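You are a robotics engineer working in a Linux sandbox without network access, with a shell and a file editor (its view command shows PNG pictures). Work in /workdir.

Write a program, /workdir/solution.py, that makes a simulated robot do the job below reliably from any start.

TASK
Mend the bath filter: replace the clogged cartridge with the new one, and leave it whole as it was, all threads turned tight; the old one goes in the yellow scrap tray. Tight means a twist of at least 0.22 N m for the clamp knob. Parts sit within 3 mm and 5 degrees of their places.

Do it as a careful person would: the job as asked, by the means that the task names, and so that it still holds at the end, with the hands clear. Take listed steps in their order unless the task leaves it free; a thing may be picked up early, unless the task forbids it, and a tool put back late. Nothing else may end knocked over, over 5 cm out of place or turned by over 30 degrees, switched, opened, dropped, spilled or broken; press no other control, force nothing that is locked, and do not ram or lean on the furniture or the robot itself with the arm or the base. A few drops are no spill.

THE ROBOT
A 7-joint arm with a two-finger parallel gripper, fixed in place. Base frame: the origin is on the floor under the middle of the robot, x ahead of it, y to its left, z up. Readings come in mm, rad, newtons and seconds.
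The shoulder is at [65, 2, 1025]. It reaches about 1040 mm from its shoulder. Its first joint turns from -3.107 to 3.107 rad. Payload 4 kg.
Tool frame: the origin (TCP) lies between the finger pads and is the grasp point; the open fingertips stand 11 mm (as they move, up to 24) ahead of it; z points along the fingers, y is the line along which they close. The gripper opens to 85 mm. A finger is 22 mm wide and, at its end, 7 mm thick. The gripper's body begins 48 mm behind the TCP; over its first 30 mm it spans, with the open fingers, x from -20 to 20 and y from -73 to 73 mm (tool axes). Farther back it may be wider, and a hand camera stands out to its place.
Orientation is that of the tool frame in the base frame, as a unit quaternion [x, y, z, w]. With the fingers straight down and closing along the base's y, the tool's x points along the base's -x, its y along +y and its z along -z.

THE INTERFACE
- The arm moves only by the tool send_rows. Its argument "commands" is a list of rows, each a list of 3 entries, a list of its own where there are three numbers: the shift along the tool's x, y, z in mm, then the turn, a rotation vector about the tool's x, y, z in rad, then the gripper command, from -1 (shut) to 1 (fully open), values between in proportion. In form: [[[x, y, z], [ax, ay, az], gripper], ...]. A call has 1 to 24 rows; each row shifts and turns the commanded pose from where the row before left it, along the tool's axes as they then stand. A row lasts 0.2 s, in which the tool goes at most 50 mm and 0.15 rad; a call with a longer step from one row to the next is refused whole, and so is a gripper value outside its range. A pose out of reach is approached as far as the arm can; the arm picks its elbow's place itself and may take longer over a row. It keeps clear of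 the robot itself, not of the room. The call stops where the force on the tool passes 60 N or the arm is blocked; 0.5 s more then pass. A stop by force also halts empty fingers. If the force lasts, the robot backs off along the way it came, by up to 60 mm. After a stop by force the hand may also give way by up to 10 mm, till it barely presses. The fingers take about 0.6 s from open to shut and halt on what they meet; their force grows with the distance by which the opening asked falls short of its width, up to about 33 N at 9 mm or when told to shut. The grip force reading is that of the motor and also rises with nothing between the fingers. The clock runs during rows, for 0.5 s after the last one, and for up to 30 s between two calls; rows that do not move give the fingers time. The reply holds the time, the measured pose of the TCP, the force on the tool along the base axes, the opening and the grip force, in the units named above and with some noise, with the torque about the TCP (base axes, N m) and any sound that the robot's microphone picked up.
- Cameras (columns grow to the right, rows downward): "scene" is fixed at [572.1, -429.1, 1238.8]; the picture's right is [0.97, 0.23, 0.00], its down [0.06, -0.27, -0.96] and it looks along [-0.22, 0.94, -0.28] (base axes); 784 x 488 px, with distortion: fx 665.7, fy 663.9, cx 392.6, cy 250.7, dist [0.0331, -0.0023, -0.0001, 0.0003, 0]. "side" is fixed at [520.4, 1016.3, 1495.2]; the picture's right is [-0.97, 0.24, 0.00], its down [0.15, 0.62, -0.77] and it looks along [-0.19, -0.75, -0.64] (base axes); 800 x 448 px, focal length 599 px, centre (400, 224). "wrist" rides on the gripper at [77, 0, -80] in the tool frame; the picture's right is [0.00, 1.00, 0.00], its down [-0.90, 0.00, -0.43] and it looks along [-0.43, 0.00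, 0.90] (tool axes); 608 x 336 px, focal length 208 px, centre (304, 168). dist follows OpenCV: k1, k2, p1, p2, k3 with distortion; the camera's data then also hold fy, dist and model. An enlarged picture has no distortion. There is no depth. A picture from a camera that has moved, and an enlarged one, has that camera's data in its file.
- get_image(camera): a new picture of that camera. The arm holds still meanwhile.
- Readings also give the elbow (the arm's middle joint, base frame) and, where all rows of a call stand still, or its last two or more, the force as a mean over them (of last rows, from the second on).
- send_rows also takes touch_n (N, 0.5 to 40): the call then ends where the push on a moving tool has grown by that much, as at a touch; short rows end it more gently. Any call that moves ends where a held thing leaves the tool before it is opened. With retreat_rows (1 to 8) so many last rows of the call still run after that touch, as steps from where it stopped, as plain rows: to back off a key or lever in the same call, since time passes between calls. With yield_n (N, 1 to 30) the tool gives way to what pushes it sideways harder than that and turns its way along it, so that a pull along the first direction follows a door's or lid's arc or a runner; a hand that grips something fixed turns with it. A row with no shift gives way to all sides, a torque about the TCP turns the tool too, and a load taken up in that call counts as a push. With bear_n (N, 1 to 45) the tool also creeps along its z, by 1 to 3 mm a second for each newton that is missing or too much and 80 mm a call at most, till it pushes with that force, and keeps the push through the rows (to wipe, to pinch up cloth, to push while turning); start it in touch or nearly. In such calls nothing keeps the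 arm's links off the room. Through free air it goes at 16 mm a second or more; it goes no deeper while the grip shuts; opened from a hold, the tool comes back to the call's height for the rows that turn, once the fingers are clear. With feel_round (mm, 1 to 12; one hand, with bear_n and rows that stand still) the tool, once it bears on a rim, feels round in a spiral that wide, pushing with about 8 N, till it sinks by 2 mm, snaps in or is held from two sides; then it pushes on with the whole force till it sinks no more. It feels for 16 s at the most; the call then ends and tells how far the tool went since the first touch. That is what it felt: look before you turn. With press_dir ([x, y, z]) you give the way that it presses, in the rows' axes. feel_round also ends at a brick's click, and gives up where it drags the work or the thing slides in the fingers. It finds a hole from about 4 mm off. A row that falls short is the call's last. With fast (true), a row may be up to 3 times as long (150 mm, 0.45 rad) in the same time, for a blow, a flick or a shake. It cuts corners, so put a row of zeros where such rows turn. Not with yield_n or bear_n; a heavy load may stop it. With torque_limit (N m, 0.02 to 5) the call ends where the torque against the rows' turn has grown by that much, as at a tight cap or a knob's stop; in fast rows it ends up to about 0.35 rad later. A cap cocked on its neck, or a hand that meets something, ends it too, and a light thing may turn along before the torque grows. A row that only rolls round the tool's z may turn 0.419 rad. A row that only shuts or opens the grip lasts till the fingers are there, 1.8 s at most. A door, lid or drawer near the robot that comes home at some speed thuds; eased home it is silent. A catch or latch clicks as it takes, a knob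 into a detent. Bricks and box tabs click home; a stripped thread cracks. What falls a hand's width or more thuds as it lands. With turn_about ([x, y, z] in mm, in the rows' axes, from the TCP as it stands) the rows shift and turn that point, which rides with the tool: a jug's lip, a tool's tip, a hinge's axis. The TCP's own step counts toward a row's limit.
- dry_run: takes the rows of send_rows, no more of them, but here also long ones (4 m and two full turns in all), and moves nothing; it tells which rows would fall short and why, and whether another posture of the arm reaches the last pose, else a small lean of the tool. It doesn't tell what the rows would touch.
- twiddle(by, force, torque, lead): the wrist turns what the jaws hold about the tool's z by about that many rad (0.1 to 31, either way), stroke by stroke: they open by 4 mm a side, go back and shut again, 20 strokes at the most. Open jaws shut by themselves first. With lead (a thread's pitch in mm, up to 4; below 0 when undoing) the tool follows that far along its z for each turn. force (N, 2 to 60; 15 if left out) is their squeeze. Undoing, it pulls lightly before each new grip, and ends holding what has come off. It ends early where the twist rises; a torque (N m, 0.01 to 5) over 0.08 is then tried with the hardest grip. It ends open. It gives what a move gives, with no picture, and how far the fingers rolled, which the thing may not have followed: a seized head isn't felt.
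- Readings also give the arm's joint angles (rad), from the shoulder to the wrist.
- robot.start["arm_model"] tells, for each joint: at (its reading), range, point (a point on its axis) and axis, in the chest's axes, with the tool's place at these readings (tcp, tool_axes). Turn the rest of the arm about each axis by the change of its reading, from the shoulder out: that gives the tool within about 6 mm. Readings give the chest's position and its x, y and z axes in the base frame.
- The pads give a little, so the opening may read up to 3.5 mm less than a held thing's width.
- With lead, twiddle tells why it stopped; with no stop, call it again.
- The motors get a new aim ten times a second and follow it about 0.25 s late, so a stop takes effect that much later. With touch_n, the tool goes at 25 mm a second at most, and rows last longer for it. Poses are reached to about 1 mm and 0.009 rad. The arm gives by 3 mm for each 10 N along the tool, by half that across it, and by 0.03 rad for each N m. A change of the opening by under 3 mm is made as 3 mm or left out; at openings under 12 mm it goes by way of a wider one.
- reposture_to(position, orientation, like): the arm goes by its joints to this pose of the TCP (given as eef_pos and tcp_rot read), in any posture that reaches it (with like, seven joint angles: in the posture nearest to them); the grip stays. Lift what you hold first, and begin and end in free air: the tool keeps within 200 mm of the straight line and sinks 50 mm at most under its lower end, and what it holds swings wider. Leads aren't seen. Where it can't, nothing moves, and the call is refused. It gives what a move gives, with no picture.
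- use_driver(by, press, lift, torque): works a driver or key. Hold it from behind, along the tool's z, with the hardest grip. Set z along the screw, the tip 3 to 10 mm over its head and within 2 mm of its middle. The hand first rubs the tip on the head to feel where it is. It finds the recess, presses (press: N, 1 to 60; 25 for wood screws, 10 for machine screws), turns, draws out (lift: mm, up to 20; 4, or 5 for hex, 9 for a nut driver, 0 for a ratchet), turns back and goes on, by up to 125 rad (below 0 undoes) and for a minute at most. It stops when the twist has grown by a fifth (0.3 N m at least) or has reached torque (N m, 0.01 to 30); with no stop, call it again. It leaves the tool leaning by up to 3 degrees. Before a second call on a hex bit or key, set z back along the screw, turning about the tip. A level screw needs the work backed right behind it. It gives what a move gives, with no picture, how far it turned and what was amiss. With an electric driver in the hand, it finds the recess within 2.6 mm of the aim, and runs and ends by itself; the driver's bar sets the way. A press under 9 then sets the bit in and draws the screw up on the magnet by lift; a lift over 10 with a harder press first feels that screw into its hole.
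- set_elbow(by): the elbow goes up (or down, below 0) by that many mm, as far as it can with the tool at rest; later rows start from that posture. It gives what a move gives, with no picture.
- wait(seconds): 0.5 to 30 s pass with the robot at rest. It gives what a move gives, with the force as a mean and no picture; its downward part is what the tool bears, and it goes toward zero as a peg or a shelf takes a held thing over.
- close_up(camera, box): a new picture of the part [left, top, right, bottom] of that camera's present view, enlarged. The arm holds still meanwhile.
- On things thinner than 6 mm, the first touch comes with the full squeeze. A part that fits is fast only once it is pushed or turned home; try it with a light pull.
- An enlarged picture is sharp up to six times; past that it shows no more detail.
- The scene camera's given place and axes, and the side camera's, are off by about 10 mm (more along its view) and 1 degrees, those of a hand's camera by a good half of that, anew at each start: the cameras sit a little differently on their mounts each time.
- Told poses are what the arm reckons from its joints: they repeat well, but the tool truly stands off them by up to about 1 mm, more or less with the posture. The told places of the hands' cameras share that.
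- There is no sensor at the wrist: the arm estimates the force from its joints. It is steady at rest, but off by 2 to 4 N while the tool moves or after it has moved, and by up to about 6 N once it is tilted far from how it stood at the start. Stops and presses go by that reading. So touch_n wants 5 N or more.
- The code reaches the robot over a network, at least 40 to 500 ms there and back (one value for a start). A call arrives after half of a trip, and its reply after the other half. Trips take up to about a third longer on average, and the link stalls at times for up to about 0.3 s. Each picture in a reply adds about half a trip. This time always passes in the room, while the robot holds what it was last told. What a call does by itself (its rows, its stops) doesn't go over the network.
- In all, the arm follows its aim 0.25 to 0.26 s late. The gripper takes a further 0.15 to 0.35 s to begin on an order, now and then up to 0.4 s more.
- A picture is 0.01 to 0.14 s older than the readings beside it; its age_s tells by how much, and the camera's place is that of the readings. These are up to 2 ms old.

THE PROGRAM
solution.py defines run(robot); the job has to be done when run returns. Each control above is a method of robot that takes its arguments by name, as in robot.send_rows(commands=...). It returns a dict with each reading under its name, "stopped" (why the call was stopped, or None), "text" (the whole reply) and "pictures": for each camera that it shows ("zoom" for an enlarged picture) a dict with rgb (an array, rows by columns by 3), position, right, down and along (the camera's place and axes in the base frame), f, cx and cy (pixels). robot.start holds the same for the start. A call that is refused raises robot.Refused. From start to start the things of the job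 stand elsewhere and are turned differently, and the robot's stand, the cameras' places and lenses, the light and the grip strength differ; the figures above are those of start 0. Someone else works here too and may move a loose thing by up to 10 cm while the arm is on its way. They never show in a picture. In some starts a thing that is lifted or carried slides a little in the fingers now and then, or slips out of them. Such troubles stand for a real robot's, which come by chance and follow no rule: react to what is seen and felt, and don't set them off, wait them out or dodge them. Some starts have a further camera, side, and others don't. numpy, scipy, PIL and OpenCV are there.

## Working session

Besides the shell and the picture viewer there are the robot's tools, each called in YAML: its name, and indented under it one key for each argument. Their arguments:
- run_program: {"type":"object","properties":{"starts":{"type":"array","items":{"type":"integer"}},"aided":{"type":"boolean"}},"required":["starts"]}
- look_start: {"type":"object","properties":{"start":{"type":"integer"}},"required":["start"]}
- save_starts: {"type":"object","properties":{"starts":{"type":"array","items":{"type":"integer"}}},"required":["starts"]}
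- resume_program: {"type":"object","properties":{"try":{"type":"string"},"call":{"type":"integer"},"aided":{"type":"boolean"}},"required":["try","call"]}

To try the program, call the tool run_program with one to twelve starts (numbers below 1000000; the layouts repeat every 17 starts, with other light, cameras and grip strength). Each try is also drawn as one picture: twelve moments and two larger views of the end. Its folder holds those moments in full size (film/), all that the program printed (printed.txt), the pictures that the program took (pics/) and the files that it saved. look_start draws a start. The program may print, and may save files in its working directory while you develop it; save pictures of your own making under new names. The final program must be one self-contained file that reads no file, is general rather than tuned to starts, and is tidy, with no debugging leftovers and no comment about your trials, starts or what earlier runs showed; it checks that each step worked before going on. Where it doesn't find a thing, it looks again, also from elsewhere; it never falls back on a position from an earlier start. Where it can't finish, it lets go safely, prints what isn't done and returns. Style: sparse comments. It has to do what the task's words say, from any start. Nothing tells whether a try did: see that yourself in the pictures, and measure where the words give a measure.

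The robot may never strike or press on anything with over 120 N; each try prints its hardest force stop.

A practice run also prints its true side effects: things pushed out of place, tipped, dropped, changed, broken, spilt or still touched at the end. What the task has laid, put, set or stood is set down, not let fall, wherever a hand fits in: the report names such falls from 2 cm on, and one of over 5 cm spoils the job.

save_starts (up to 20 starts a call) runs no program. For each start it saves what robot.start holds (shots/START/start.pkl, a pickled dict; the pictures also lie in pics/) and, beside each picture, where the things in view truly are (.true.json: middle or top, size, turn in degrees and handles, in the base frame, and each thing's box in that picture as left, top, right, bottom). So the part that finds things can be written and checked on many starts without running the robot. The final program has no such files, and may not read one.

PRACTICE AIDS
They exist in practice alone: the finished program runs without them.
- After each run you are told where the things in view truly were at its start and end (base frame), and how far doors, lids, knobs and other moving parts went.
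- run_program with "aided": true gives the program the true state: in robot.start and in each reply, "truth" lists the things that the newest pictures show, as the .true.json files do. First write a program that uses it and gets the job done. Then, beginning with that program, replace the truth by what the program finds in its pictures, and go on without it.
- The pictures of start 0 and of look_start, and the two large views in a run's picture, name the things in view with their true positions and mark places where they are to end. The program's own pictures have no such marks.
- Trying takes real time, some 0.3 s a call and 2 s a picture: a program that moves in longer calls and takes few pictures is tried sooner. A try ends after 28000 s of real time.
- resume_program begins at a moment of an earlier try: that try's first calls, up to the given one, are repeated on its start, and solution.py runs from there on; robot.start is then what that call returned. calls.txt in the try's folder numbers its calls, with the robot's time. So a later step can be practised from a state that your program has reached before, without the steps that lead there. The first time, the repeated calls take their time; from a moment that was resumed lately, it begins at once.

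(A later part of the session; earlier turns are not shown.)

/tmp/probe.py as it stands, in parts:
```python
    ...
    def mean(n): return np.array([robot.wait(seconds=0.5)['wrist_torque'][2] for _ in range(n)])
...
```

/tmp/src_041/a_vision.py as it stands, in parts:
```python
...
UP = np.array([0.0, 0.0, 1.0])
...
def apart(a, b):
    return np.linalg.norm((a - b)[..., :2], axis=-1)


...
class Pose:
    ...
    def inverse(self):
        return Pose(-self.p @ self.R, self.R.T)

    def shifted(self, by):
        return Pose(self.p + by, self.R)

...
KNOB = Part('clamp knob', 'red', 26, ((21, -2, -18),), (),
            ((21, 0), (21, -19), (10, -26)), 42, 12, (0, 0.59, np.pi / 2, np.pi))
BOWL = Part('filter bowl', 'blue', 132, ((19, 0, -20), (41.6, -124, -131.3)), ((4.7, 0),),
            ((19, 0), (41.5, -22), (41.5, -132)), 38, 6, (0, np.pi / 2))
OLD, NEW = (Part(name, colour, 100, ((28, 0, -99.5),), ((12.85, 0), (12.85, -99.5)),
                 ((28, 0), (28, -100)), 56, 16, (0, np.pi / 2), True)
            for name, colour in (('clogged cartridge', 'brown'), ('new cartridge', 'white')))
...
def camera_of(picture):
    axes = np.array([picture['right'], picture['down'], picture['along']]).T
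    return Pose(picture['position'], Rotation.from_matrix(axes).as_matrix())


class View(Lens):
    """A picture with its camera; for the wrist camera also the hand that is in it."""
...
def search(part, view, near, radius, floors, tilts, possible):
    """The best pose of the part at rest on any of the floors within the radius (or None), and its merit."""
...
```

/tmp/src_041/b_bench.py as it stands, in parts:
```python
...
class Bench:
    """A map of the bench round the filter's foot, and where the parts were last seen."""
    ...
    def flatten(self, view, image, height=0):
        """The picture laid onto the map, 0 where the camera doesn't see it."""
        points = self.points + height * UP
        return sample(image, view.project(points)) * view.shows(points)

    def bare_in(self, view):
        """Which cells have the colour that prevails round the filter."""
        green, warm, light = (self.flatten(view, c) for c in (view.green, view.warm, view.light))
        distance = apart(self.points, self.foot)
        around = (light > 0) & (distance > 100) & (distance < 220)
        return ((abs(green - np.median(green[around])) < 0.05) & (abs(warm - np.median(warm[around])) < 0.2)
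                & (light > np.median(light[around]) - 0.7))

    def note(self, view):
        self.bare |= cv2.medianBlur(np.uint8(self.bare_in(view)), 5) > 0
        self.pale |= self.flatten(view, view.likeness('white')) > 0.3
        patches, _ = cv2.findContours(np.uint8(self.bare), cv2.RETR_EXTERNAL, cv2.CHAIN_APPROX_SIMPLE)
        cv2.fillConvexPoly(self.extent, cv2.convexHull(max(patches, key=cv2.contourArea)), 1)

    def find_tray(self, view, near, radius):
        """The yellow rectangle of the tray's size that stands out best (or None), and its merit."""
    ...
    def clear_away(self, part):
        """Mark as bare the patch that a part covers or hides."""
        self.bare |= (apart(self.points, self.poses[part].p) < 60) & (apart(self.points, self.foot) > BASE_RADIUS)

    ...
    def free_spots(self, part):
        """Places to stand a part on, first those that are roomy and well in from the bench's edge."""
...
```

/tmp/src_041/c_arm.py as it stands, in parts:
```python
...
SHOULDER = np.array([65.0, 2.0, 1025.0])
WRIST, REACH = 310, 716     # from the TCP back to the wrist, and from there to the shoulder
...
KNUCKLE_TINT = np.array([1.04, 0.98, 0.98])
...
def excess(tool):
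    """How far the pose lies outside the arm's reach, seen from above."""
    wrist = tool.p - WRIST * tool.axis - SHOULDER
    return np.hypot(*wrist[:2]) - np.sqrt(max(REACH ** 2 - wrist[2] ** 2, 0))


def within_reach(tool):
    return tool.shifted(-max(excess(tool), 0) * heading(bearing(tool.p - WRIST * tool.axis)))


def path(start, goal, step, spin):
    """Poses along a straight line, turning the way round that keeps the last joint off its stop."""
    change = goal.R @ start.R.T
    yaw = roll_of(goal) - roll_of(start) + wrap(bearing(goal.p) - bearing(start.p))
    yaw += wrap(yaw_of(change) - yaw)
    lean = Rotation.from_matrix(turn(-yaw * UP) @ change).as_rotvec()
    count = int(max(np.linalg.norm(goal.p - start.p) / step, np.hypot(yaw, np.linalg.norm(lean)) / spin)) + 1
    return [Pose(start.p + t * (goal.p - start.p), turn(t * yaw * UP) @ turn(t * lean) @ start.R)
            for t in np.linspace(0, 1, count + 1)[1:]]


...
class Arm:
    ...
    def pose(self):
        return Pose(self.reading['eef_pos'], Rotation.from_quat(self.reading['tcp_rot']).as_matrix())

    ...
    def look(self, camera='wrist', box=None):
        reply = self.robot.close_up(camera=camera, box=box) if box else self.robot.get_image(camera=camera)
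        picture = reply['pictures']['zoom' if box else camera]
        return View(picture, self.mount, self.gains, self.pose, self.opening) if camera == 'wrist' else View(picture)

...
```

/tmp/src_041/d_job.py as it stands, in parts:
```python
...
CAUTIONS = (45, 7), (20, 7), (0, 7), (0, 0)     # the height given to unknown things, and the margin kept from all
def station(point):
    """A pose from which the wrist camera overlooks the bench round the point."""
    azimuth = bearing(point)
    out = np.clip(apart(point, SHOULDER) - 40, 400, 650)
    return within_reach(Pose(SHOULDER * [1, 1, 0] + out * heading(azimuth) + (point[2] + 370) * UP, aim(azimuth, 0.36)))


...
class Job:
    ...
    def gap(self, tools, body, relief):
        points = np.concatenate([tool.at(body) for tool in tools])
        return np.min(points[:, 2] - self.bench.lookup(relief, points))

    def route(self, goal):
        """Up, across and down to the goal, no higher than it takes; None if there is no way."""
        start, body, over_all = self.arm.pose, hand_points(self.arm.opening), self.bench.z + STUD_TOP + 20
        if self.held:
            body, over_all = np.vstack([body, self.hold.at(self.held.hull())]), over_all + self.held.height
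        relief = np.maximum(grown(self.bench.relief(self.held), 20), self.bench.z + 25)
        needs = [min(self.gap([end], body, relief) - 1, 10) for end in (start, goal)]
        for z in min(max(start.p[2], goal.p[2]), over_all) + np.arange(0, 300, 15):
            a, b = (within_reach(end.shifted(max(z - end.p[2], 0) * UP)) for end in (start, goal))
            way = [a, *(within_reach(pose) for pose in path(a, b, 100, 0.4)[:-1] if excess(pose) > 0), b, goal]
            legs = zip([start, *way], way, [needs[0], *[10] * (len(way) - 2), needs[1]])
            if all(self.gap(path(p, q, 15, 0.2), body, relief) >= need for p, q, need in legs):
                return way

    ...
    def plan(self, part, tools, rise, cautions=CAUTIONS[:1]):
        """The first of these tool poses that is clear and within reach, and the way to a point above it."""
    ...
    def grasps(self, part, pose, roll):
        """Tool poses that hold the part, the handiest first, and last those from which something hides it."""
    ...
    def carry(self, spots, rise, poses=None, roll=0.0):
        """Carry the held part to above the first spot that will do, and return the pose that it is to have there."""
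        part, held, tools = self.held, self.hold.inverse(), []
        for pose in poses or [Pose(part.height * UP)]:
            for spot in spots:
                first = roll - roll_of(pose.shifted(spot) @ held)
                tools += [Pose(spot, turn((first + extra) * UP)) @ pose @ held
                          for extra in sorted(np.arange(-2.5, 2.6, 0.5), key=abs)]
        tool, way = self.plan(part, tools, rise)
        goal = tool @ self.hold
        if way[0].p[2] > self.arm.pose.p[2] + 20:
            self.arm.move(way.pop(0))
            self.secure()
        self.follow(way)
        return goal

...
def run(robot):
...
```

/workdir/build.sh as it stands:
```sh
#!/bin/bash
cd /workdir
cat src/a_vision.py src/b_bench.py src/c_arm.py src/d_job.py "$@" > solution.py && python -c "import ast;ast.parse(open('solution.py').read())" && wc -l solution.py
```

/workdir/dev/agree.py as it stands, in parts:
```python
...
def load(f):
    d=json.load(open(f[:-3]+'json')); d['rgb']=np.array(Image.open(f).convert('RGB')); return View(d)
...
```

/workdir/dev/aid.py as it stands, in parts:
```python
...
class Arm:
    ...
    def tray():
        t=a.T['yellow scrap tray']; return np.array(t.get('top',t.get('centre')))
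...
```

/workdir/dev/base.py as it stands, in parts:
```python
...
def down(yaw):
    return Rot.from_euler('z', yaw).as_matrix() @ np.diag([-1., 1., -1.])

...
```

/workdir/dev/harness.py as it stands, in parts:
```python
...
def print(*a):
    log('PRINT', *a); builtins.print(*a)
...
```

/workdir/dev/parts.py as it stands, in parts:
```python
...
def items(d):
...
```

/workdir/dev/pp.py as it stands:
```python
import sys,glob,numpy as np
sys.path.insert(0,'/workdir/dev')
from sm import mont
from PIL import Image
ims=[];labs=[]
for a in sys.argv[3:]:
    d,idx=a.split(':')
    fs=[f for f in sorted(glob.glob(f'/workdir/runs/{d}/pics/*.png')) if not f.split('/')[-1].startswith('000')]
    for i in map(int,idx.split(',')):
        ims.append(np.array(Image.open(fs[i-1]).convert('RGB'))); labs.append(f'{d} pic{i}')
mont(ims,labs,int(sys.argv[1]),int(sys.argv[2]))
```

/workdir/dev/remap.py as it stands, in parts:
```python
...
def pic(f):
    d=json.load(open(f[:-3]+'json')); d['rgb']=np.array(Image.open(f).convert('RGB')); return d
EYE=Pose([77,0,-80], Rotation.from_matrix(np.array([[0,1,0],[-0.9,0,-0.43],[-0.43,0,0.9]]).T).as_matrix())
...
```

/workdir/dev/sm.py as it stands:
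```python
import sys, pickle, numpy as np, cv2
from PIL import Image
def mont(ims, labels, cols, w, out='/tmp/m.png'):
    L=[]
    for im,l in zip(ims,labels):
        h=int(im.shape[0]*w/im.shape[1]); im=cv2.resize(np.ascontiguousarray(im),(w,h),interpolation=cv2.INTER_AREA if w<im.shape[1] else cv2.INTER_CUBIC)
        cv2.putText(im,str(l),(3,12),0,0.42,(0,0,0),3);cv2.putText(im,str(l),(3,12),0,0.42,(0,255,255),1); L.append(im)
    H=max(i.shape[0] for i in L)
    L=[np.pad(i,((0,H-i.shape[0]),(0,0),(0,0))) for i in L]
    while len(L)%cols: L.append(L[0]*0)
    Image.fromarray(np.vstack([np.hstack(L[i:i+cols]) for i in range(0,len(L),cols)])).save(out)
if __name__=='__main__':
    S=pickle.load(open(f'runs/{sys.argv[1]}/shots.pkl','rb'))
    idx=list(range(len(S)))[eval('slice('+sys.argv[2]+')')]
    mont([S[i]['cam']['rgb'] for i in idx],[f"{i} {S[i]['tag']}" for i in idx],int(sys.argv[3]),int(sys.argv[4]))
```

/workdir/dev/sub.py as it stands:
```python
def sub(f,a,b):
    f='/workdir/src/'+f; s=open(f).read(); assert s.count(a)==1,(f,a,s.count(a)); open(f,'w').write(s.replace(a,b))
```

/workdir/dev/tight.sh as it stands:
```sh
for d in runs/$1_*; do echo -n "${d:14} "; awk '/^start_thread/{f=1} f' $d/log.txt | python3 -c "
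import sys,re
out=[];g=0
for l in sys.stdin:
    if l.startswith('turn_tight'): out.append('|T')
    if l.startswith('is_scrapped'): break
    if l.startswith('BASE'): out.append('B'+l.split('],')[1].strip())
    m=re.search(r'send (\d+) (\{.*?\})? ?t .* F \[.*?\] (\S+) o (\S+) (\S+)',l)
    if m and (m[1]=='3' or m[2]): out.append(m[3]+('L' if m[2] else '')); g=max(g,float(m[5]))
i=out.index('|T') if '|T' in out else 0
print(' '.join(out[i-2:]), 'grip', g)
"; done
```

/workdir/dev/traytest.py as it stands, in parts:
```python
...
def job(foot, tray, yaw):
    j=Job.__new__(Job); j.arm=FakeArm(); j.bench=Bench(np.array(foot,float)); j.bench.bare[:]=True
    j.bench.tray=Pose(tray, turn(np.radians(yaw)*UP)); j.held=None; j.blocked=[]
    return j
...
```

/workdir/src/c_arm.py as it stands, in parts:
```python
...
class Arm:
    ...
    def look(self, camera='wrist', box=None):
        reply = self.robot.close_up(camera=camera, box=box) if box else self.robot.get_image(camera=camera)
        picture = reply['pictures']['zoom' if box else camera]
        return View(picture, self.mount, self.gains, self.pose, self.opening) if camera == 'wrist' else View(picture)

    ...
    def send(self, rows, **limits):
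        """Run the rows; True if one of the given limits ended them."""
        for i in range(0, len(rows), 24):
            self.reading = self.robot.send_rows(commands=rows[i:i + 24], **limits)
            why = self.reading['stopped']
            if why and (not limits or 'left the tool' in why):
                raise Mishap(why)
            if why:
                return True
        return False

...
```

View /tmp/m.png

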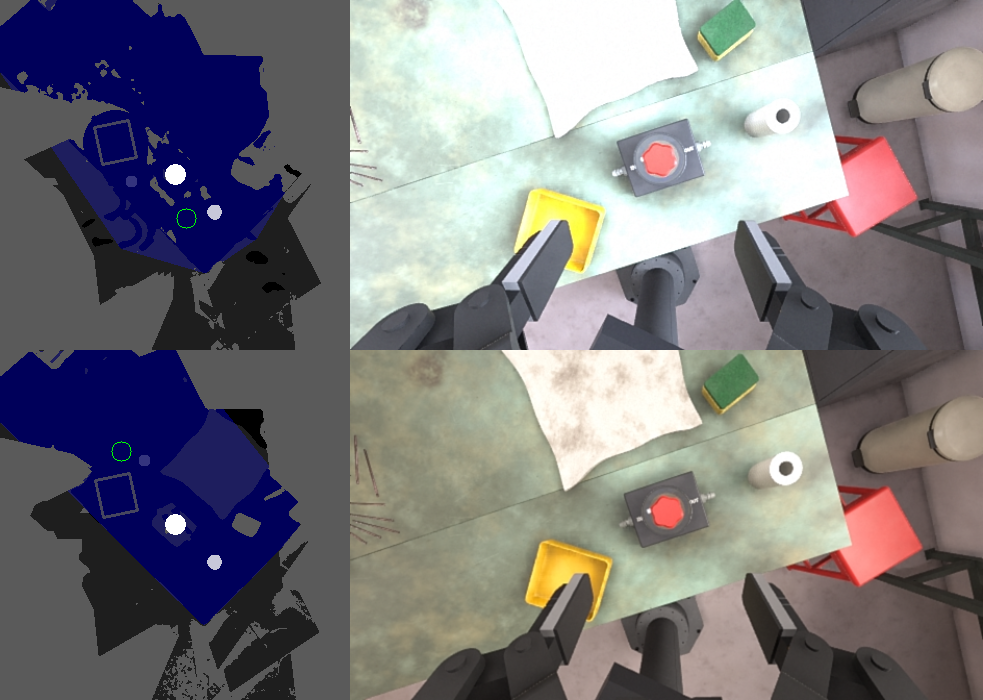

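```bash
cd /workdir; cat > dev/mapall.py <<'EOF'
import sys, glob, json, pickle, os, numpy as np
from multiprocessing import Pool
sys.argv, ARGS = sys.argv[:1], sys.argv[1:]
exec(open('/workdir/dev/remap.py').read().split("def build")[0])
for a in ARGS: exec(open(a).read())
LAY={}
for i in range(17):
    T={}
    for f in glob.glob(f'/workdir/shots/{i}/pics/*.true.json'): T.update({t['name']:t for t in json.load(open(f))['things']})
    LAY[i]=(np.r_[T['clamp knob']['centre'][:2],760.], np.array(T['new cartridge']['centre'])+[0,0,50])
def views(run):
    foot,new=LAY[int(run.split('start')[1])%17]
    fs=[f for f in sorted(glob.glob(run+'/pics/*_wrist.png')) if int(f.split('/')[-1][:3])<75]
    hands=[]
    for f in fs:
        d=json.load(open(f[:-3]+'json')); hands.append(camera_of(d)@EYE.inverse())
    low=[i for i,h in enumerate(hands) if h.p[2]<1005]
    if len(low)!=3 or len(fs)<low[-1]+4: return None
    rgb=View(pic(fs[low[0]-3])).rgb
    columns = abs(abs(np.linspace(-1, 1, rgb.shape[1])) - 0.56) < 0.12
    g=(KNUCKLE_TINT / rgb[-len(rgb) // 7:, columns].mean((0, 1))) ** 0.8; g/=g.min()
    return foot,new,[View(pic(fs[i]),np.zeros(6),g,hands[i],85) for i in range(low[-1]+1,low[-1]+4)]
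def make(run):
    r=views(run)
    if not r: return None
    foot,new,vs=r; b=Bench(foot)
    for v in vs: b.note(v)
    b.tray=max((b.find_tray(v,b.foot,550) for v in vs),key=lambda t:t[1])[0]; b.poses[NEW]=Pose(new); b.clear_away(NEW)
    return b,vs
def one(run):
    r=make(run)
    if not r: return None
    b,vs=r
    s=next(b.free_spots(KNOB)); b.poses[KNOB]=Pose(s+26*UP); s2=next(b.free_spots(BOWL))
    n=np.array([1,1,0])/2**.5
    sat=np.mean(vs[0].rgb.max(-1)[:200]>250)
    return dict(run=run.split('/')[-1], lay=int(run.split('start')[1])%17, edge=(b.points[b.extent>0]@n).min(), k=s@n, b=s2@n, sat=sat, bare=np.sum(b.bare&(apart(b.points,b.foot)<450)), spots=(s,s2))
if __name__=='__main__':
    runs=sorted(glob.glob('/workdir/runs/03[3-9]_*')+glob.glob('/workdir/runs/04[1-9]_*'))
    with Pool(2) as p: res=[r for r in p.map(one,runs) if r]
    ed={l:np.median([r['edge'] for r in res if r['lay']==l]) for l in {r['lay'] for r in res}}
    ba={l:np.median([r['bare'] for r in res if r['lay']==l]) for l in ed}
    print(len(res),'sat pct',np.round(np.percentile([r['sat'] for r in res],[50,75,90,97,100]),2))
    print('in from edge: knob',np.round(np.percentile([r['k']-ed[r['lay']] for r in res],[0,5,25,50])),'bowl',np.round(np.percentile([r['b']-ed[r['lay']] for r in res],[0,5,25,50])))
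    for r in res:
        e=ed[r['lay']]
        if abs(r['edge']-e)>25 or abs(r['bare']/ba[r['lay']]-1)>0.15 or min(r['k'],r['b'])-e<70: print(r['run'], 'sat %.2f edge %+.0f bare %.2f knob %.0f bowl %.0f'%(r['sat'], r['edge']-e, r['bare']/ba[r['lay']], r['k']-e, r['b']-e))
EOF
time python dev/mapall.py
```

```text
104 sat pct [0.01 0.09 0.13 0.15 0.51]
in from edge: knob [ 71. 157. 204. 248.] bowl [ 89. 109. 129. 175.]
042_start8707 sat 0.51 edge -147 bare 1.20 knob 71 bowl 122
real	1m13.885s
user	2m24.564s
sys	0m0.940s
```

```bash
cd /workdir; cat > /tmp/t.py <<'EOF'
import sys; sys.argv=sys.argv[:1]
exec(open('/workdir/dev/mapall.py').read().split("if __name__")[0])
rows=[]
for run in ('042_start8707','041_start717'):
    b,vs=make('/workdir/runs/'+run); row=[]
    for v in vs:
        green, warm, light = (b.flatten(v, c) for c in (v.green, v.warm, v.light))
        d=apart(b.points,b.foot); around=(light>0)&(d>100)&(d<220)
        print(run, [np.round(np.percentile(c[around],[10,50,90]),3).tolist() for c in (green,warm,light)])
    v=vs[0]
    for name,(x,y) in dict(bench_near=(400,200),bench_l=(60,100),bench_m=(130,170),bench_far=(100,20),rag=(230,60),base=(275,265),floor=(420,300),filt=(290,130)).items():
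        print('  ',name,np.round(v.rgb[y,x]),np.round([v.green[y,x],v.warm[y,x],v.light[y,x]],3))
EOF
python /tmp/t.py
```

```text
042_start8707 [[0.0, 0.012, 0.083], [0.001, 0.007, 0.068], [5.338, 5.565, 5.579]]
042_start8707 [[0.0, 0.026, 0.08], [0.0, 0.009, 0.117], [5.122, 5.524, 5.579]]
042_start8707 [[-0.004, 0.008, 0.08], [0.0, 0.01, 0.085], [5.308, 5.551, 5.579]]
   bench_near [244. 248. 232.] [0.043 0.047 5.526]
   bench_l [246. 249. 217.] [0.072 0.118 5.51 ]
   bench_m [255. 255. 248.] [0.013 0.026 5.571]
   bench_far [255. 255. 249.] [0.011 0.023 5.572]
   rag [255. 255. 255.] [0.00e+00 1.00e-03 5.58e+00]
   base [101.  96.  96.] [-0.026  0.046  4.678]
   floor [82. 79. 82.] [-2.600e-02  2.000e-03  4.511e+00]
   filt [172. 169. 174.] [-0.023 -0.013  5.203]
041_start717 [[0.001, 0.074, 0.096], [0.005, 0.045, 0.093], [4.973, 5.186, 5.547]]
041_start717 [[0.0, 0.066, 0.092], [-0.0, 0.043, 0.217], [4.961, 5.274, 5.579]]
041_start717 [[0.0, 0.073, 0.092], [-0.001, 0.042, 0.112], [4.964, 5.207, 5.572]]
   bench_near [160. 159. 142.] [0.054 0.112 5.097]
   bench_l [147. 147. 126.] [0.069 0.138 5.008]
   bench_m [158. 160. 140.] [0.068 0.114 5.092]
   bench_far [167. 168. 146.] [0.067 0.128 5.134]
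   rag [254. 253. 251.] [1.000e-03 1.500e-02 5.571e+00]
   base [71. 67. 67.] [-0.029  0.048  4.364]
   floor [60. 57. 57.] [-0.028  0.049  4.22 ]
   filt [99. 98. 99.] [-1.300e-02  3.000e-03  4.689e+00]
```

```bash
cd /workdir; python - <<'EOF'
import glob,re,collections
c=collections.Counter(); ex=[]
for f in sorted(glob.glob('runs/03[5-9]_*/log.txt')):
    L=open(f).read().split('\n')
    for i,l in enumerate(L):
        if l.startswith('touch_down'):
            allowed=l.split()[-1]; gz=float(re.search(r', ([\d.]+)\]',l)[1])
            s=next(x for x in L[i+1:] if 'send' in x); h=next(x for x in L[i+1:] if 'check_hold' in x and '->' in x)
            m=re.search(r'check_hold (.*?) P\[.*?, .*?, ([\d.]+)\]',h)
            st='stopped' in s
            c[(m[1],allowed,st)]+=1
            if not st: ex.append((f[5:18],m[1],allowed,round(float(m[2])-gz,1),re.search(r'F \[.*?\]',s)[0]))
for k in sorted(c): print(k,c[k])
print(ex[:12])
EOF
```

```text
('clamp knob', '10.00', True) 32
('clamp knob', '5', False) 14
('clamp knob', '5', True) 76
('clogged cartridge', '5', True) 41
('filter bowl', '3.50', True) 36
('filter bowl', '5', False) 1
('filter bowl', '5', True) 49
('new cartridge', '3.50', True) 40
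('new cartridge', '5', True) 4
[('037_start11/l', 'clamp knob', '5', -6.3, 'F [-0.8, 3.4, -2.7]'), ('037_start11/l', 'clamp knob', '5', -0.2, 'F [-0.7, 0.8, 4.4]'), ('037_start11/l', 'clamp knob', '5', -2.1, 'F [-0.5, 2.2, 3.2]'), ('037_start11/l', 'clamp knob', '5', -6.3, 'F [3.2, 1.9, -2.1]'), ('037_start15/l', 'clamp knob', '5', -6.4, 'F [-1.3, -0.1, 2.9]'), ('037_start16/l', 'clamp knob', '5', -5.1, 'F [0.1, 1.5, 0.8]'), ('039_start11/l', 'clamp knob', '5', -4.2, 'F [0.3, 1.4, 2.2]'), ('039_start11/l', 'clamp knob', '5', -3.8, 'F [0.1, 2.5, 3.5]'), ('039_start11/l', 'clamp knob', '5', -3.1, 'F [2.2, 1.8, 2.2]'), ('039_start11/l', 'clamp knob', '5', -2.6, 'F [-0.1, 3.2, 0.5]'), ('039_start11/l', 'clamp knob', '5', -1.6, 'F [0.6, 1.4, 2.0]'), ('039_start11/l', 'filter bowl', '5', -2.9, 'F [1.8, 1.0, 1.9]')]
```

```bash
cd /workdir; cat > /tmp/ed.py <<'EOF'
import sys; sys.path.insert(0,'/workdir/dev')
from sub import sub
sub('b_bench.py', '''        return ((abs(green - np.median(green[around])) < 0.05) & (abs(warm - np.median(warm[around])) < 0.2)
                & (light > np.median(light[around]) - 0.7))
''', '''        usual = np.median(light[around])
        darkest = usual - np.interp(usual, [5.3, 5.5], [0.7, 0.25])    # a washed-out bench is brighter than it shows
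        return ((abs(green - np.median(green[around])) < 0.05) & (abs(warm - np.median(warm[around])) < 0.2)
                & (light > darkest))
''')
sub('c_arm.py', '''def path(start, goal, step, spin):
''', '''def climb(tool, z):
    """Waypoints up to that height: straight up as far as the arm reaches, then drawing in."""
    wrist, rise = tool.p - WRIST * tool.axis - SHOULDER, max(z - tool.p[2], 0)
    headroom = np.sqrt(max(REACH ** 2 - wrist[:2] @ wrist[:2], 0)) - wrist[2]
    top = within_reach(tool.shifted(rise * UP))
    return [tool.shifted(headroom * UP), top] if 25 < headroom < rise - 25 else [top]


def path(start, goal, step, spin):
''')
sub('d_job.py', '''        needs = [min(self.gap([end], body, relief) - 1, 10) for end in (start, goal)]
''', '''        first, last = (min(self.gap([end], body, relief) - 1, 10) for end in (start, goal))
''')
sub('d_job.py', '''            a, b = (within_reach(end.shifted(max(z - end.p[2], 0) * UP)) for end in (start, goal))
            way = [a, *(within_reach(pose) for pose in path(a, b, 100, 0.4)[:-1] if excess(pose) > 0), b, goal]
            legs = zip([start, *way], way, [needs[0], *[10] * (len(way) - 2), needs[1]])
''', '''            up, down = climb(start, z), climb(goal, z)[::-1]
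            across = [within_reach(pose) for pose in path(up[-1], down[0], 100, 0.4)[:-1] if excess(pose) > 0]
            way = [*up, *across, *down, goal]
            legs = zip([start, *way], way, [first] * len(up) + [10] * (len(across) + 1) + [last] * len(down))
''')
sub('d_job.py', '''        if way[0].p[2] > self.arm.pose.p[2] + 20:
''', '''        while way[0].p[2] > self.arm.pose.p[2] + 20:
''')
EOF
python /tmp/ed.py; ./build.sh; python dev/mapall.py; python dev/remap.py 042_start8707 041_start717
cat > /tmp/t.py <<'EOF'
import sys; sys.argv=sys.argv[:1]
exec(open('/workdir/dev/traytest.py').read().split("if __name__")[0])
j=job([601,276,760],[370,396,760],-81)
j.bench.poses={KNOB:Pose([425,248,786]),BOWL:Pose([645,100,892]),OLD:Pose([368,396,864]),NEW:Pose([758,126,860])}
j.arm.opening=84; j.arm.pose=station(j.bench.tray.p)
tool,way=j.plan(NEW,j.grasps(NEW,j.bench.poses[NEW],0),32,CAUTIONS); print([np.round(w.p) for w in way], np.pi-tool.tilt)
j.held=NEW; j.hold=tool.inverse()@j.bench.poses[NEW]; j.arm.pose=tool.shifted(25*UP); j.arm.opening=55
goal=Pose(j.bench.foot+295*UP)@j.hold.inverse()
print([np.round(w.p) for w in j.route(goal)])
EOF
python /tmp/t.py
```

```text
1348 solution.py
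104 sat pct [0.01 0.09 0.13 0.15 0.51]
in from edge: knob [123. 157. 206. 249.] bowl [ 76. 109. 129. 175.]
042_start8707 [[373.0, 608.0], [153.0, 680.0], [485.0, 512.0], [429.0, 260.0], [645.0, 100.0]] [[429.0, 260.0], [645.0, 100.0], [713.0, -16.0], [673.0, 36.0], [153.0, 680.0]]
041_start717 [[477.0, 532.0], [505.0, 424.0], [421.0, 560.0], [361.0, 552.0], [373.0, 612.0]] [[385.0, 568.0], [505.0, 424.0], [337.0, 604.0], [281.0, 628.0], [329.0, 544.0]]
[array([ 346.,  364., 1130.]), array([746., 124., 960.]), array([757., 126., 925.]), array([757., 126., 888.])] 0.060000000000001386
[array([757., 126., 925.]), array([ 706.,  117., 1051.]), array([ 600.,  276., 1051.]), array([ 600.,  276., 1051.])]
```

View /tmp/m.png

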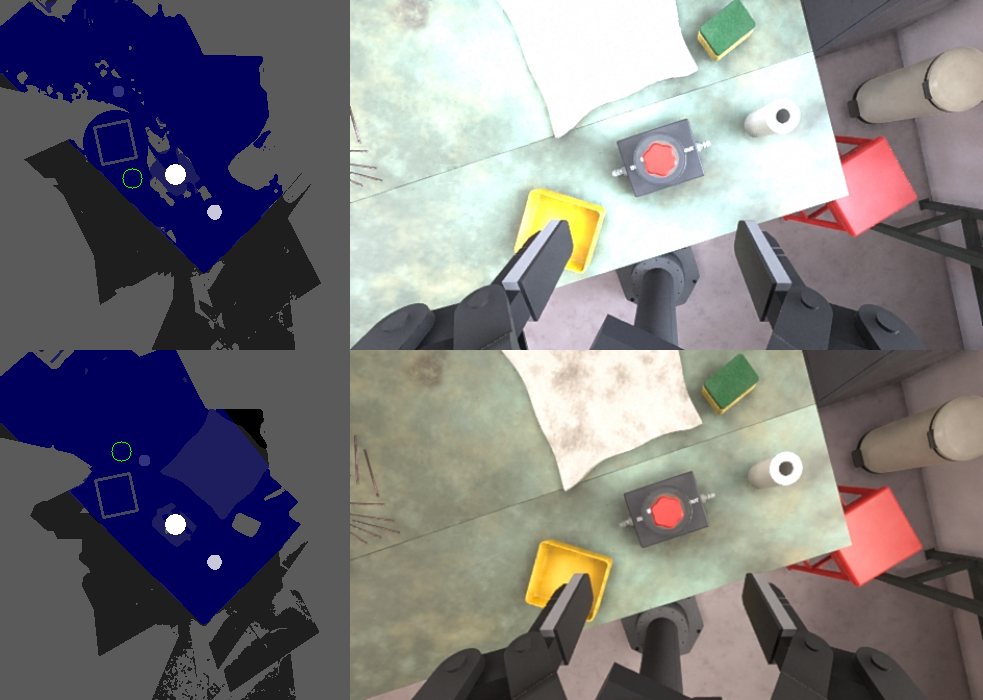

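```bash
cd /workdir; ./build.sh; awk 'length>120' solution.py | wc -l; cp solution.py /tmp/solution_043.py; rm -rf /tmp/src_043; cp -r src /tmp/src_043
```

```text
1348 solution.py
0
```

run_program:
  starts: [1300,1303,1304,1305,1306,1307,1308,1309,1310,1311,1312,1313]

```text
start 1300: the program ran to its end; ended at 728 s after 483 calls; force stops 0; side effects: none; picture: runs/043_start1300/film.png
truly, at the start (base frame, mm): new cartridge middle [743.0, 295.0, 810.0], turned 153.0 degrees; filter bowl middle [495.0, 453.0, 862.0], turned -45.0 degrees; clamp knob middle [495.0, 453.0, 941.0], turned -45.0 degrees; clogged cartridge middle [495.0, 453.0, 854.0], turned -45.0 degrees; yellow scrap tray top [292.0, 596.0, 764.0], turned -24.0 degrees
truly, at the end (base frame, mm): new cartridge middle [494.0, 452.0, 854.0], turned 146.0 degrees; filter bowl middle [494.0, 453.0, 862.0], turned -45.0 degrees; clamp knob middle [494.0, 452.0, 941.0], turned 109.0 degrees; clogged cartridge middle [289.0, 596.0, 814.0], turned -23.0 degrees; yellow scrap tray top [292.0, 597.0, 764.0], turned -24.0 degrees; filter base middle [494.0, 452.0, 850.0], turned -45.0 degrees; yellow scrap tray middle [292.0, 597.0, 777.0], turned -24.0 degrees
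Mishap: the new cartridge is not where it was.
The filter is mended.

start 1303: the program ran to its end; ended at 670 s after 507 calls; force stops 0; side effects: none; picture: runs/043_start1303/film.png
truly, at the start (base frame, mm): new cartridge middle [791.0, 181.0, 810.0], turned -142.0 degrees; filter bowl middle [601.0, 347.0, 862.0], turned -45.0 degrees; clamp knob middle [601.0, 347.0, 941.0], turned -45.0 degrees; clogged cartridge middle [601.0, 347.0, 854.0], turned -45.0 degrees; yellow scrap tray top [382.0, 490.0, 764.0], turned -67.0 degrees; filter base middle [601.0, 347.0, 850.0], turned -45.0 degrees
truly, at the end (base frame, mm): new cartridge middle [600.0, 347.0, 854.0], turned -129.0 degrees; filter bowl middle [600.0, 347.0, 862.0], turned -41.0 degrees; clamp knob middle [601.0, 347.0, 941.0], turned -59.0 degrees; clogged cartridge middle [380.0, 490.0, 814.0], turned -17.0 degrees; yellow scrap tray top [383.0, 490.0, 764.0], turned -67.0 degrees; filter base middle [601.0, 347.0, 850.0], turned -45.0 degrees; yellow scrap tray middle [383.0, 490.0, 777.0], turned -67.0 degrees
Mishap: the clamp knob is not where it was.
The filter is mended.

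start 1304: the program ran to its end; ended at 720 s after 458 calls; force stops 0; side effects: none; picture: runs/043_start1304/film.png
truly, at the start (base frame, mm): new cartridge middle [708.0, 157.0, 810.0], turned 102.0 degrees; filter bowl middle [530.0, 276.0, 862.0], turned -45.0 degrees; clamp knob middle [530.0, 276.0, 941.0], turned -45.0 degrees; clogged cartridge middle [530.0, 276.0, 854.0], turned -45.0 degrees; yellow scrap tray top [321.0, 417.0, 764.0], turned -63.0 degrees; yellow scrap tray middle [321.0, 417.0, 777.0], turned -63.0 degrees; filter base middle [530.0, 276.0, 850.0], turned -45.0 degrees
truly, at the end (base frame, mm): new cartridge middle [530.0, 276.0, 854.0], turned 119.0 degrees; filter bowl middle [530.0, 275.0, 862.0], turned -44.0 degrees; clamp knob middle [531.0, 276.0, 941.0], turned -58.0 degrees; clogged cartridge middle [318.0, 415.0, 814.0], turned -17.0 degrees; yellow scrap tray top [322.0, 418.0, 764.0], turned -63.0 degrees; filter base middle [531.0, 276.0, 850.0], turned -45.0 degrees; yellow scrap tray middle [322.0, 418.0, 777.0], turned -63.0 degrees
The filter is mended.

start 1305: the program ran to its end; ended at 622 s after 465 calls; force stops 0; side effects: none; picture: runs/043_start1305/film.png
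truly, at the start (base frame, mm): new cartridge middle [785.0, 202.0, 810.0], turned 177.0 degrees; filter bowl middle [636.0, 311.0, 862.0], turned -45.0 degrees; clamp knob middle [636.0, 311.0, 941.0], turned -45.0 degrees; clogged cartridge middle [636.0, 311.0, 854.0], turned -45.0 degrees; yellow scrap tray top [418.0, 492.0, 764.0], turned -40.0 degrees; filter base middle [636.0, 311.0, 850.0], turned -45.0 degrees
truly, at the end (base frame, mm): new cartridge middle [633.0, 309.0, 854.0], turned -173.0 degrees; filter bowl middle [634.0, 310.0, 862.0], turned -47.0 degrees; clamp knob middle [634.0, 309.0, 941.0], turned -69.0 degrees; clogged cartridge middle [415.0, 491.0, 814.0], turned -20.0 degrees; yellow scrap tray top [418.0, 493.0, 764.0], turned -40.0 degrees; filter base middle [634.0, 309.0, 850.0], turned -47.0 degrees
The filter is mended.

start 1306: the program ran to its end; ended at 660 s after 460 calls; force stops 0; side effects: none; picture: runs/043_start1306/film.png
truly, at the start (base frame, mm): new cartridge middle [758.0, 262.0, 810.0], turned -86.0 degrees; filter bowl middle [566.0, 382.0, 862.0], turned -45.0 degrees; clamp knob middle [566.0, 382.0, 941.0], turned -45.0 degrees; clogged cartridge middle [566.0, 382.0, 854.0], turned -45.0 degrees; yellow scrap tray top [362.0, 562.0, 764.0], turned -39.0 degrees
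truly, at the end (base frame, mm): new cartridge middle [565.0, 381.0, 854.0], turned -90.0 degrees; filter bowl middle [565.0, 380.0, 862.0], turned -64.0 degrees; clamp knob middle [565.0, 381.0, 941.0], turned -86.0 degrees; clogged cartridge middle [361.0, 565.0, 814.0], turned -20.0 degrees; yellow scrap tray top [362.0, 562.0, 764.0], turned -39.0 degrees; filter base middle [565.0, 381.0, 850.0], turned -66.0 degrees
The filter is mended.

start 1307: the program ran to its end; ended at 668 s after 490 calls; force stops 0; side effects: none; picture: runs/043_start1307/film.png
truly, at the start (base frame, mm): new cartridge middle [668.0, 141.0, 810.0], turned -95.0 degrees; filter bowl middle [530.0, 276.0, 862.0], turned -45.0 degrees; clamp knob middle [530.0, 276.0, 941.0], turned -45.0 degrees; clogged cartridge middle [530.0, 276.0, 854.0], turned -45.0 degrees; yellow scrap tray top [308.0, 417.0, 764.0], turned -56.0 degrees; filter base middle [530.0, 276.0, 850.0], turned -45.0 degrees
truly, at the end (base frame, mm): new cartridge middle [529.0, 276.0, 854.0], turned -80.0 degrees; filter bowl middle [529.0, 276.0, 862.0], turned -44.0 degrees; clamp knob middle [530.0, 276.0, 941.0], turned 114.0 degrees; clogged cartridge middle [305.0, 416.0, 814.0], turned -15.0 degrees; yellow scrap tray top [309.0, 417.0, 764.0], turned -56.0 degrees; filter base middle [530.0, 276.0, 850.0], turned -45.0 degrees; yellow scrap tray middle [309.0, 417.0, 777.0], turned -56.0 degrees
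Mishap: the new cartridge is not where it was.
The filter is mended.

start 1308: the program ran to its end; ended at 593 s after 453 calls; force stops 0; side effects: none; picture: runs/043_start1308/film.png
truly, at the start (base frame, mm): new cartridge middle [561.0, 142.0, 810.0], turned -37.0 degrees; filter bowl middle [424.0, 311.0, 862.0], turned -45.0 degrees; clamp knob middle [424.0, 311.0, 941.0], turned -45.0 degrees; clogged cartridge middle [424.0, 311.0, 854.0], turned -45.0 degrees; yellow scrap tray top [261.0, 437.0, 764.0], turned -52.0 degrees
truly, at the end (base frame, mm): new cartridge middle [424.0, 310.0, 854.0], turned -13.0 degrees; filter bowl middle [424.0, 310.0, 862.0], turned -46.0 degrees; clamp knob middle [424.0, 310.0, 941.0], turned -54.0 degrees; clogged cartridge middle [256.0, 439.0, 814.0], turned -19.0 degrees; yellow scrap tray top [261.0, 437.0, 764.0], turned -52.0 degrees; filter base middle [424.0, 310.0, 850.0], turned -46.0 degrees; yellow scrap tray middle [261.0, 437.0, 777.0], turned -52.0 degrees
The filter is mended.

start 1309: the program ran to its end; ended at 857 s after 716 calls; force stops 0; side effects: bf bowl on the floor; picture: runs/043_start1309/film.png
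truly, at the start (base frame, mm): new cartridge middle [600.0, 331.0, 810.0], turned 74.0 degrees; filter bowl middle [495.0, 453.0, 862.0], turned -45.0 degrees; clamp knob middle [495.0, 453.0, 941.0], turned -45.0 degrees; clogged cartridge middle [495.0, 453.0, 854.0], turned -45.0 degrees; yellow scrap tray top [259.0, 563.0, 764.0], turned -41.0 degrees
truly, at the end (base frame, mm): new cartridge middle [495.0, 452.0, 854.0], turned 89.0 degrees; filter bowl middle [1309.0, 75.0, 40.0], turned 2.0 degrees; clamp knob middle [411.0, 593.0, 773.0], turned -106.0 degrees; clogged cartridge middle [255.0, 560.0, 814.0], turned -20.0 degrees; yellow scrap tray top [259.0, 563.0, 764.0], turned -41.0 degrees; filter base middle [495.0, 452.0, 850.0], turned -45.0 degrees; yellow scrap tray middle [259.0, 563.0, 777.0], turned -41.0 degrees
Mishap: stopped in row 5: the held thing left the tool; the commanded pose is now the measured one.
Mishap: stopped in row 5: the held thing left the tool; the commanded pose is now the measured one.
Mishap: the filter bowl is nowhere to be seen.
Mishap: the filter bowl is nowhere to be seen.
Mishap: the filter bowl is nowhere to be seen.
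Mishap: the filter bowl is nowhere to be seen.
Mishap: the filter bowl is nowhere to be seen.
Mishap: the filter bowl is nowhere to be seen.
Mishap: the filter bowl is nowhere to be seen.
Mishap: the filter bowl is nowhere to be seen.
Not done: fitting the bowl, screwing the knob on tight, checking the scrap tray

start 1310: the program ran to its end; ended at 620 s after 452 calls; force stops 0; side effects: none; picture: runs/043_start1310/film.png
truly, at the start (base frame, mm): new cartridge middle [605.0, 37.0, 810.0], turned 145.0 degrees; filter bowl middle [460.0, 276.0, 862.0], turned -45.0 degrees; clamp knob middle [460.0, 276.0, 941.0], turned -45.0 degrees; clogged cartridge middle [460.0, 276.0, 854.0], turned -45.0 degrees; yellow scrap tray top [255.0, 395.0, 764.0], turned -14.0 degrees; filter base middle [460.0, 276.0, 850.0], turned -45.0 degrees
truly, at the end (base frame, mm): new cartridge middle [459.0, 276.0, 854.0], turned 175.0 degrees; filter bowl middle [459.0, 276.0, 862.0], turned -46.0 degrees; clamp knob middle [460.0, 276.0, 941.0], turned -62.0 degrees; clogged cartridge middle [251.0, 395.0, 814.0], turned -15.0 degrees; yellow scrap tray top [255.0, 395.0, 764.0], turned -13.0 degrees; filter base middle [460.0, 276.0, 850.0], turned -45.0 degrees; yellow scrap tray middle [255.0, 395.0, 777.0], turned -13.0 degrees
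The filter is mended.

start 1311: the program ran to its end; ended at 692 s after 454 calls; force stops 0; side effects: none; picture: runs/043_start1311/film.png
truly, at the start (base frame, mm): new cartridge middle [720.0, 191.0, 810.0], turned 15.0 degrees; filter bowl middle [601.0, 347.0, 862.0], turned -45.0 degrees; clamp knob middle [601.0, 347.0, 941.0], turned -45.0 degrees; clogged cartridge middle [601.0, 347.0, 854.0], turned -45.0 degrees; yellow scrap tray top [434.0, 501.0, 764.0], turned -49.0 degrees; filter base middle [601.0, 347.0, 850.0], turned -45.0 degrees; yellow scrap tray middle [434.0, 501.0, 777.0], turned -49.0 degrees
truly, at the end (base frame, mm): new cartridge middle [602.0, 348.0, 854.0], turned 31.0 degrees; filter bowl middle [602.0, 347.0, 862.0], turned -45.0 degrees; clamp knob middle [602.0, 348.0, 941.0], turned -58.0 degrees; clogged cartridge middle [432.0, 498.0, 814.0], turned -24.0 degrees; yellow scrap tray top [434.0, 501.0, 764.0], turned -49.0 degrees; filter base middle [602.0, 348.0, 850.0], turned -46.0 degrees; yellow scrap tray middle [434.0, 501.0, 777.0], turned -49.0 degrees
The filter is mended.

start 1312: the program ran to its end; ended at 603 s after 460 calls; force stops 0; side effects: none; picture: runs/043_start1312/film.png
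truly, at the start (base frame, mm): new cartridge middle [758.0, 126.0, 810.0], turned 17.0 degrees; filter bowl middle [601.0, 276.0, 862.0], turned -45.0 degrees; clamp knob middle [601.0, 276.0, 941.0], turned -45.0 degrees; clogged cartridge middle [601.0, 276.0, 854.0], turned -45.0 degrees; yellow scrap tray top [370.0, 396.0, 764.0], turned -81.0 degrees
truly, at the end (base frame, mm): new cartridge middle [600.0, 276.0, 854.0], turned 38.0 degrees; filter bowl middle [601.0, 276.0, 862.0], turned -45.0 degrees; clamp knob middle [601.0, 276.0, 941.0], turned -63.0 degrees; clogged cartridge middle [365.0, 390.0, 814.0], turned -23.0 degrees; yellow scrap tray top [370.0, 396.0, 764.0], turned -81.0 degrees; filter base middle [601.0, 276.0, 850.0], turned -45.0 degrees; yellow scrap tray middle [370.0, 396.0, 777.0], turned -81.0 degrees
The filter is mended.

start 1313: the program ran to its end; ended at 626 s after 468 calls; force stops 0; side effects: none; picture: runs/043_start1313/film.png
truly, at the start (base frame, mm): new cartridge middle [719.0, 283.0, 810.0], turned -82.0 degrees; filter bowl middle [566.0, 382.0, 862.0], turned -45.0 degrees; clamp knob middle [566.0, 382.0, 941.0], turned -45.0 degrees; clogged cartridge middle [566.0, 382.0, 854.0], turned -45.0 degrees; yellow scrap tray top [337.0, 541.0, 764.0], turned -64.0 degrees
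truly, at the end (base frame, mm): new cartridge middle [566.0, 383.0, 854.0], turned -72.0 degrees; filter bowl middle [566.0, 383.0, 862.0], turned -49.0 degrees; clamp knob middle [567.0, 383.0, 941.0], turned -64.0 degrees; clogged cartridge middle [333.0, 542.0, 814.0], turned -19.0 degrees; yellow scrap tray top [337.0, 542.0, 764.0], turned -64.0 degrees; filter base middle [567.0, 383.0, 850.0], turned -49.0 degrees
The filter is mended.
```

```bash
cd /workdir; tail -42 runs/043_start1306/calls.txt | awk '{printf "%s:%s(%s) ", $1, $4, $2}' | sed 's/send_rows/S/g; s/close_up/z/g'; echo; n=$(ls runs/043_start1306/pics | grep png | grep -v ^000 | wc -l); ls runs/043_start1306/pics | grep png | tail -14 | tr '\n' ' '; python dev/pp.py 4 390 043_start1306:$(seq -s, $((n-13)) $((n-2)))
```

```text
419:S(603.9) 420:S(611.8) 421:S(617.6) 422:S(618.9) 423:S(621.5) 424:z(621.7) 425:S(622.7) 426:S(623.6) 427:S(625.4) 428:S(626.6) 429:z(626.8) 430:S(628.2) 431:z(628.4) 432:S(629.8) 433:z(630.0) 434:S(631.4) 435:z(631.6) 436:S(633.0) 437:z(633.2) 438:S(634.6) 439:z(634.8) 440:S(636.2) 441:z(636.4) 442:S(637.8) 443:z(638.0) 444:S(640.2) 445:z(640.4) 446:S(641.8) 447:z(642.0) 448:S(644.8) 449:S(646.0) 450:z(646.2) 451:S(648.7) 452:S(649.5) 453:reposture_to(652.6) 454:S(653.9) 455:get_image(654.1) 456:z(654.8) 457:S(657.0) 458:S(657.9) 459:reposture_to(659.0) 460:S(659.9) 
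472_zoom.png 477_zoom.png 480_zoom.png 482_zoom.png 484_zoom.png 486_zoom.png 488_zoom.png 490_zoom.png 492_zoom.png 494_zoom.png 496_zoom.png 499_zoom.png 504_wrist.png 505_zoom.png 
```

View /tmp/m.png

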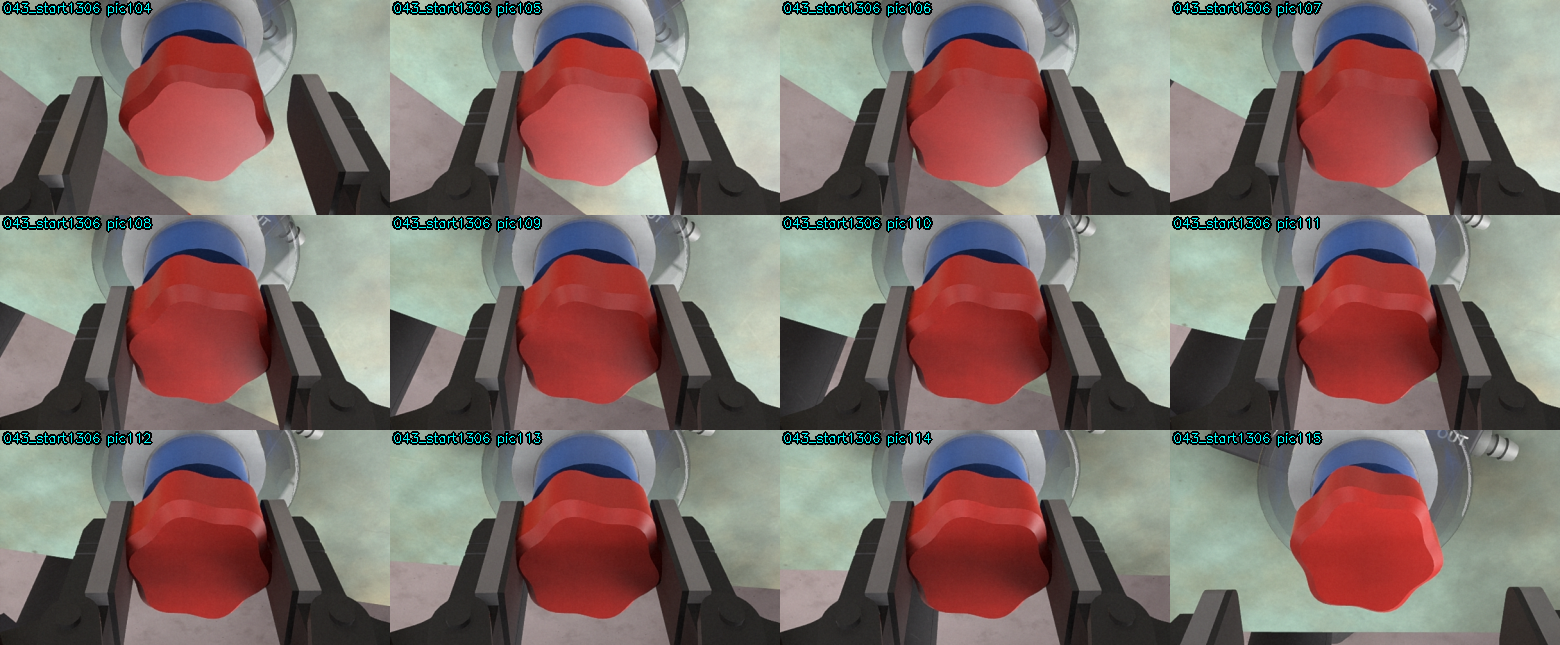

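```bash
cd /workdir; bash dev/tight.sh 036; bash dev/tight.sh 035
```

```text
504 0.04L -0.24L |T 0.39 0.47 0.59 0.78 -0.14 grip 38.2
609 -0.07L -0.34L |T 0.22 0.47 0.62 0.37 0.44 -0.21 grip 24.4
613 B-45.0) 0.09L |T 0.12 0.11 0.06 -0.04 -0.08 -0.13 0.01 0.05 0.02 0.05 0.02 0.09 -0.03 -0.05 0.01 -0.11 0.01 -0.08 -0.05 0.03 |T 0.04 -0.03 -0.12 -0.2 -0.18 -0.15 -0.15 0.0 -0.06 0.0 -0.1 -0.17 -0.11 -0.02 0.02 0.18 0.15 0.08 0.13 0.02 |T 0.04 0.11 -0.02 -0.01 -0.04 -0.02 -0.06 0.1 0.21 0.09 0.12 0.25 0.12 0.35 0.52 0.53 0.62 0.51 0.05 grip 32.5
614 0.08L 0.03L |T 0.67 B-46.0) 0.64 B-46.0) 0.73 B-47.0) 0.9 B-48.0) B-48.0) 0.08 grip 42.2
615 0.4L -0.24L |T 0.67 0.71 -0.16 grip 28.4
616 -0.04L -0.33L |T 0.61 0.19 0.6 0.8 B-45.0) 0.88 0.05 grip 42.2
617 -0.01L -0.03L |T 0.3 0.52 0.5 0.81 0.35 0.78 0.05 grip 23.4
618 -0.06L -0.39L |T 0.49 0.33 0.46 0.47 0.95 -0.18 grip 37.6
619 0.04L -0.3L |T 0.41 0.37 B-45.0) 0.46 B-46.0) 1.05 -0.04 grip 41.0
620 0.05L -0.15L |T 0.2 0.6 0.44 0.94 1.12 -0.07 grip 43.0
621 -0.03L -0.12L |T 0.47 0.44 0.51 0.41 -0.21 grip 31.4
622 B-45.0) -0.29L |T 0.2 0.56 0.76 1.03 0.86 -0.06 grip 33.2
601 -0.04L -0.53L |T 0.2 0.68 0.46 0.91 0.71 -0.3 grip 34.1
602 0.25L 0.07L |T 0.71 B-45.0) 0.68 B-45.0) 0.87 0.82 -0.11 grip 25.6
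603 B-45.0) -0.4L |T 0.08 0.41 B-46.0) 0.44 0.49 0.6 -0.17 grip 44.6
604 B-46.0) -0.55L |T 0.98 B-46.0) 0.87 B-47.0) 1.0 1.4 0.1 grip 43.4
605 0.28L -0.37L |T 0.46 0.85 0.52 0.75 0.03 grip 34.4
606 -0.05L -0.21L |T 0.56 B-45.0) 0.68 B-46.0) 0.26 B-46.0) 0.94 B-47.0) 0.66 0.06 grip 39.2
607 0.22L 0.01L |T 0.6 0.99 B-45.0) 0.53 0.19 B-46.0) 0.8 0.13 grip 40.3
608 -0.14L -0.17L |T 0.19 0.26 0.65 0.46 0.48 0.29 -0.02 grip 28.4
609 -0.07L -0.11L grip 24.3
610 -0.26L -0.41L |T -0.02 0.17 0.4 B-45.0) 0.63 0.57 B-46.0) 0.84 -0.18 grip 32.4
611 -0.01L -0.13L |T 0.52 0.42 1.01 1.14 -0.01 grip 32.4
612 -0.03L -0.08L |T 0.39 0.36 0.62 0.49 -0.1 grip 30.4
```

```bash
cd /workdir; cat > /tmp/wide.py <<'EOF'
_roll = Arm.roll
def roll(self, angle, rate=0.4, *a, **k):
    out = _roll(self, angle, rate, *a, **k)
    if rate == 0.035 or k.get('torque_limit'): self.look()
    return out
Arm.roll = roll
EOF
./build.sh dev/harness.py /tmp/wide.py
```

```text
1430 solution.py
```

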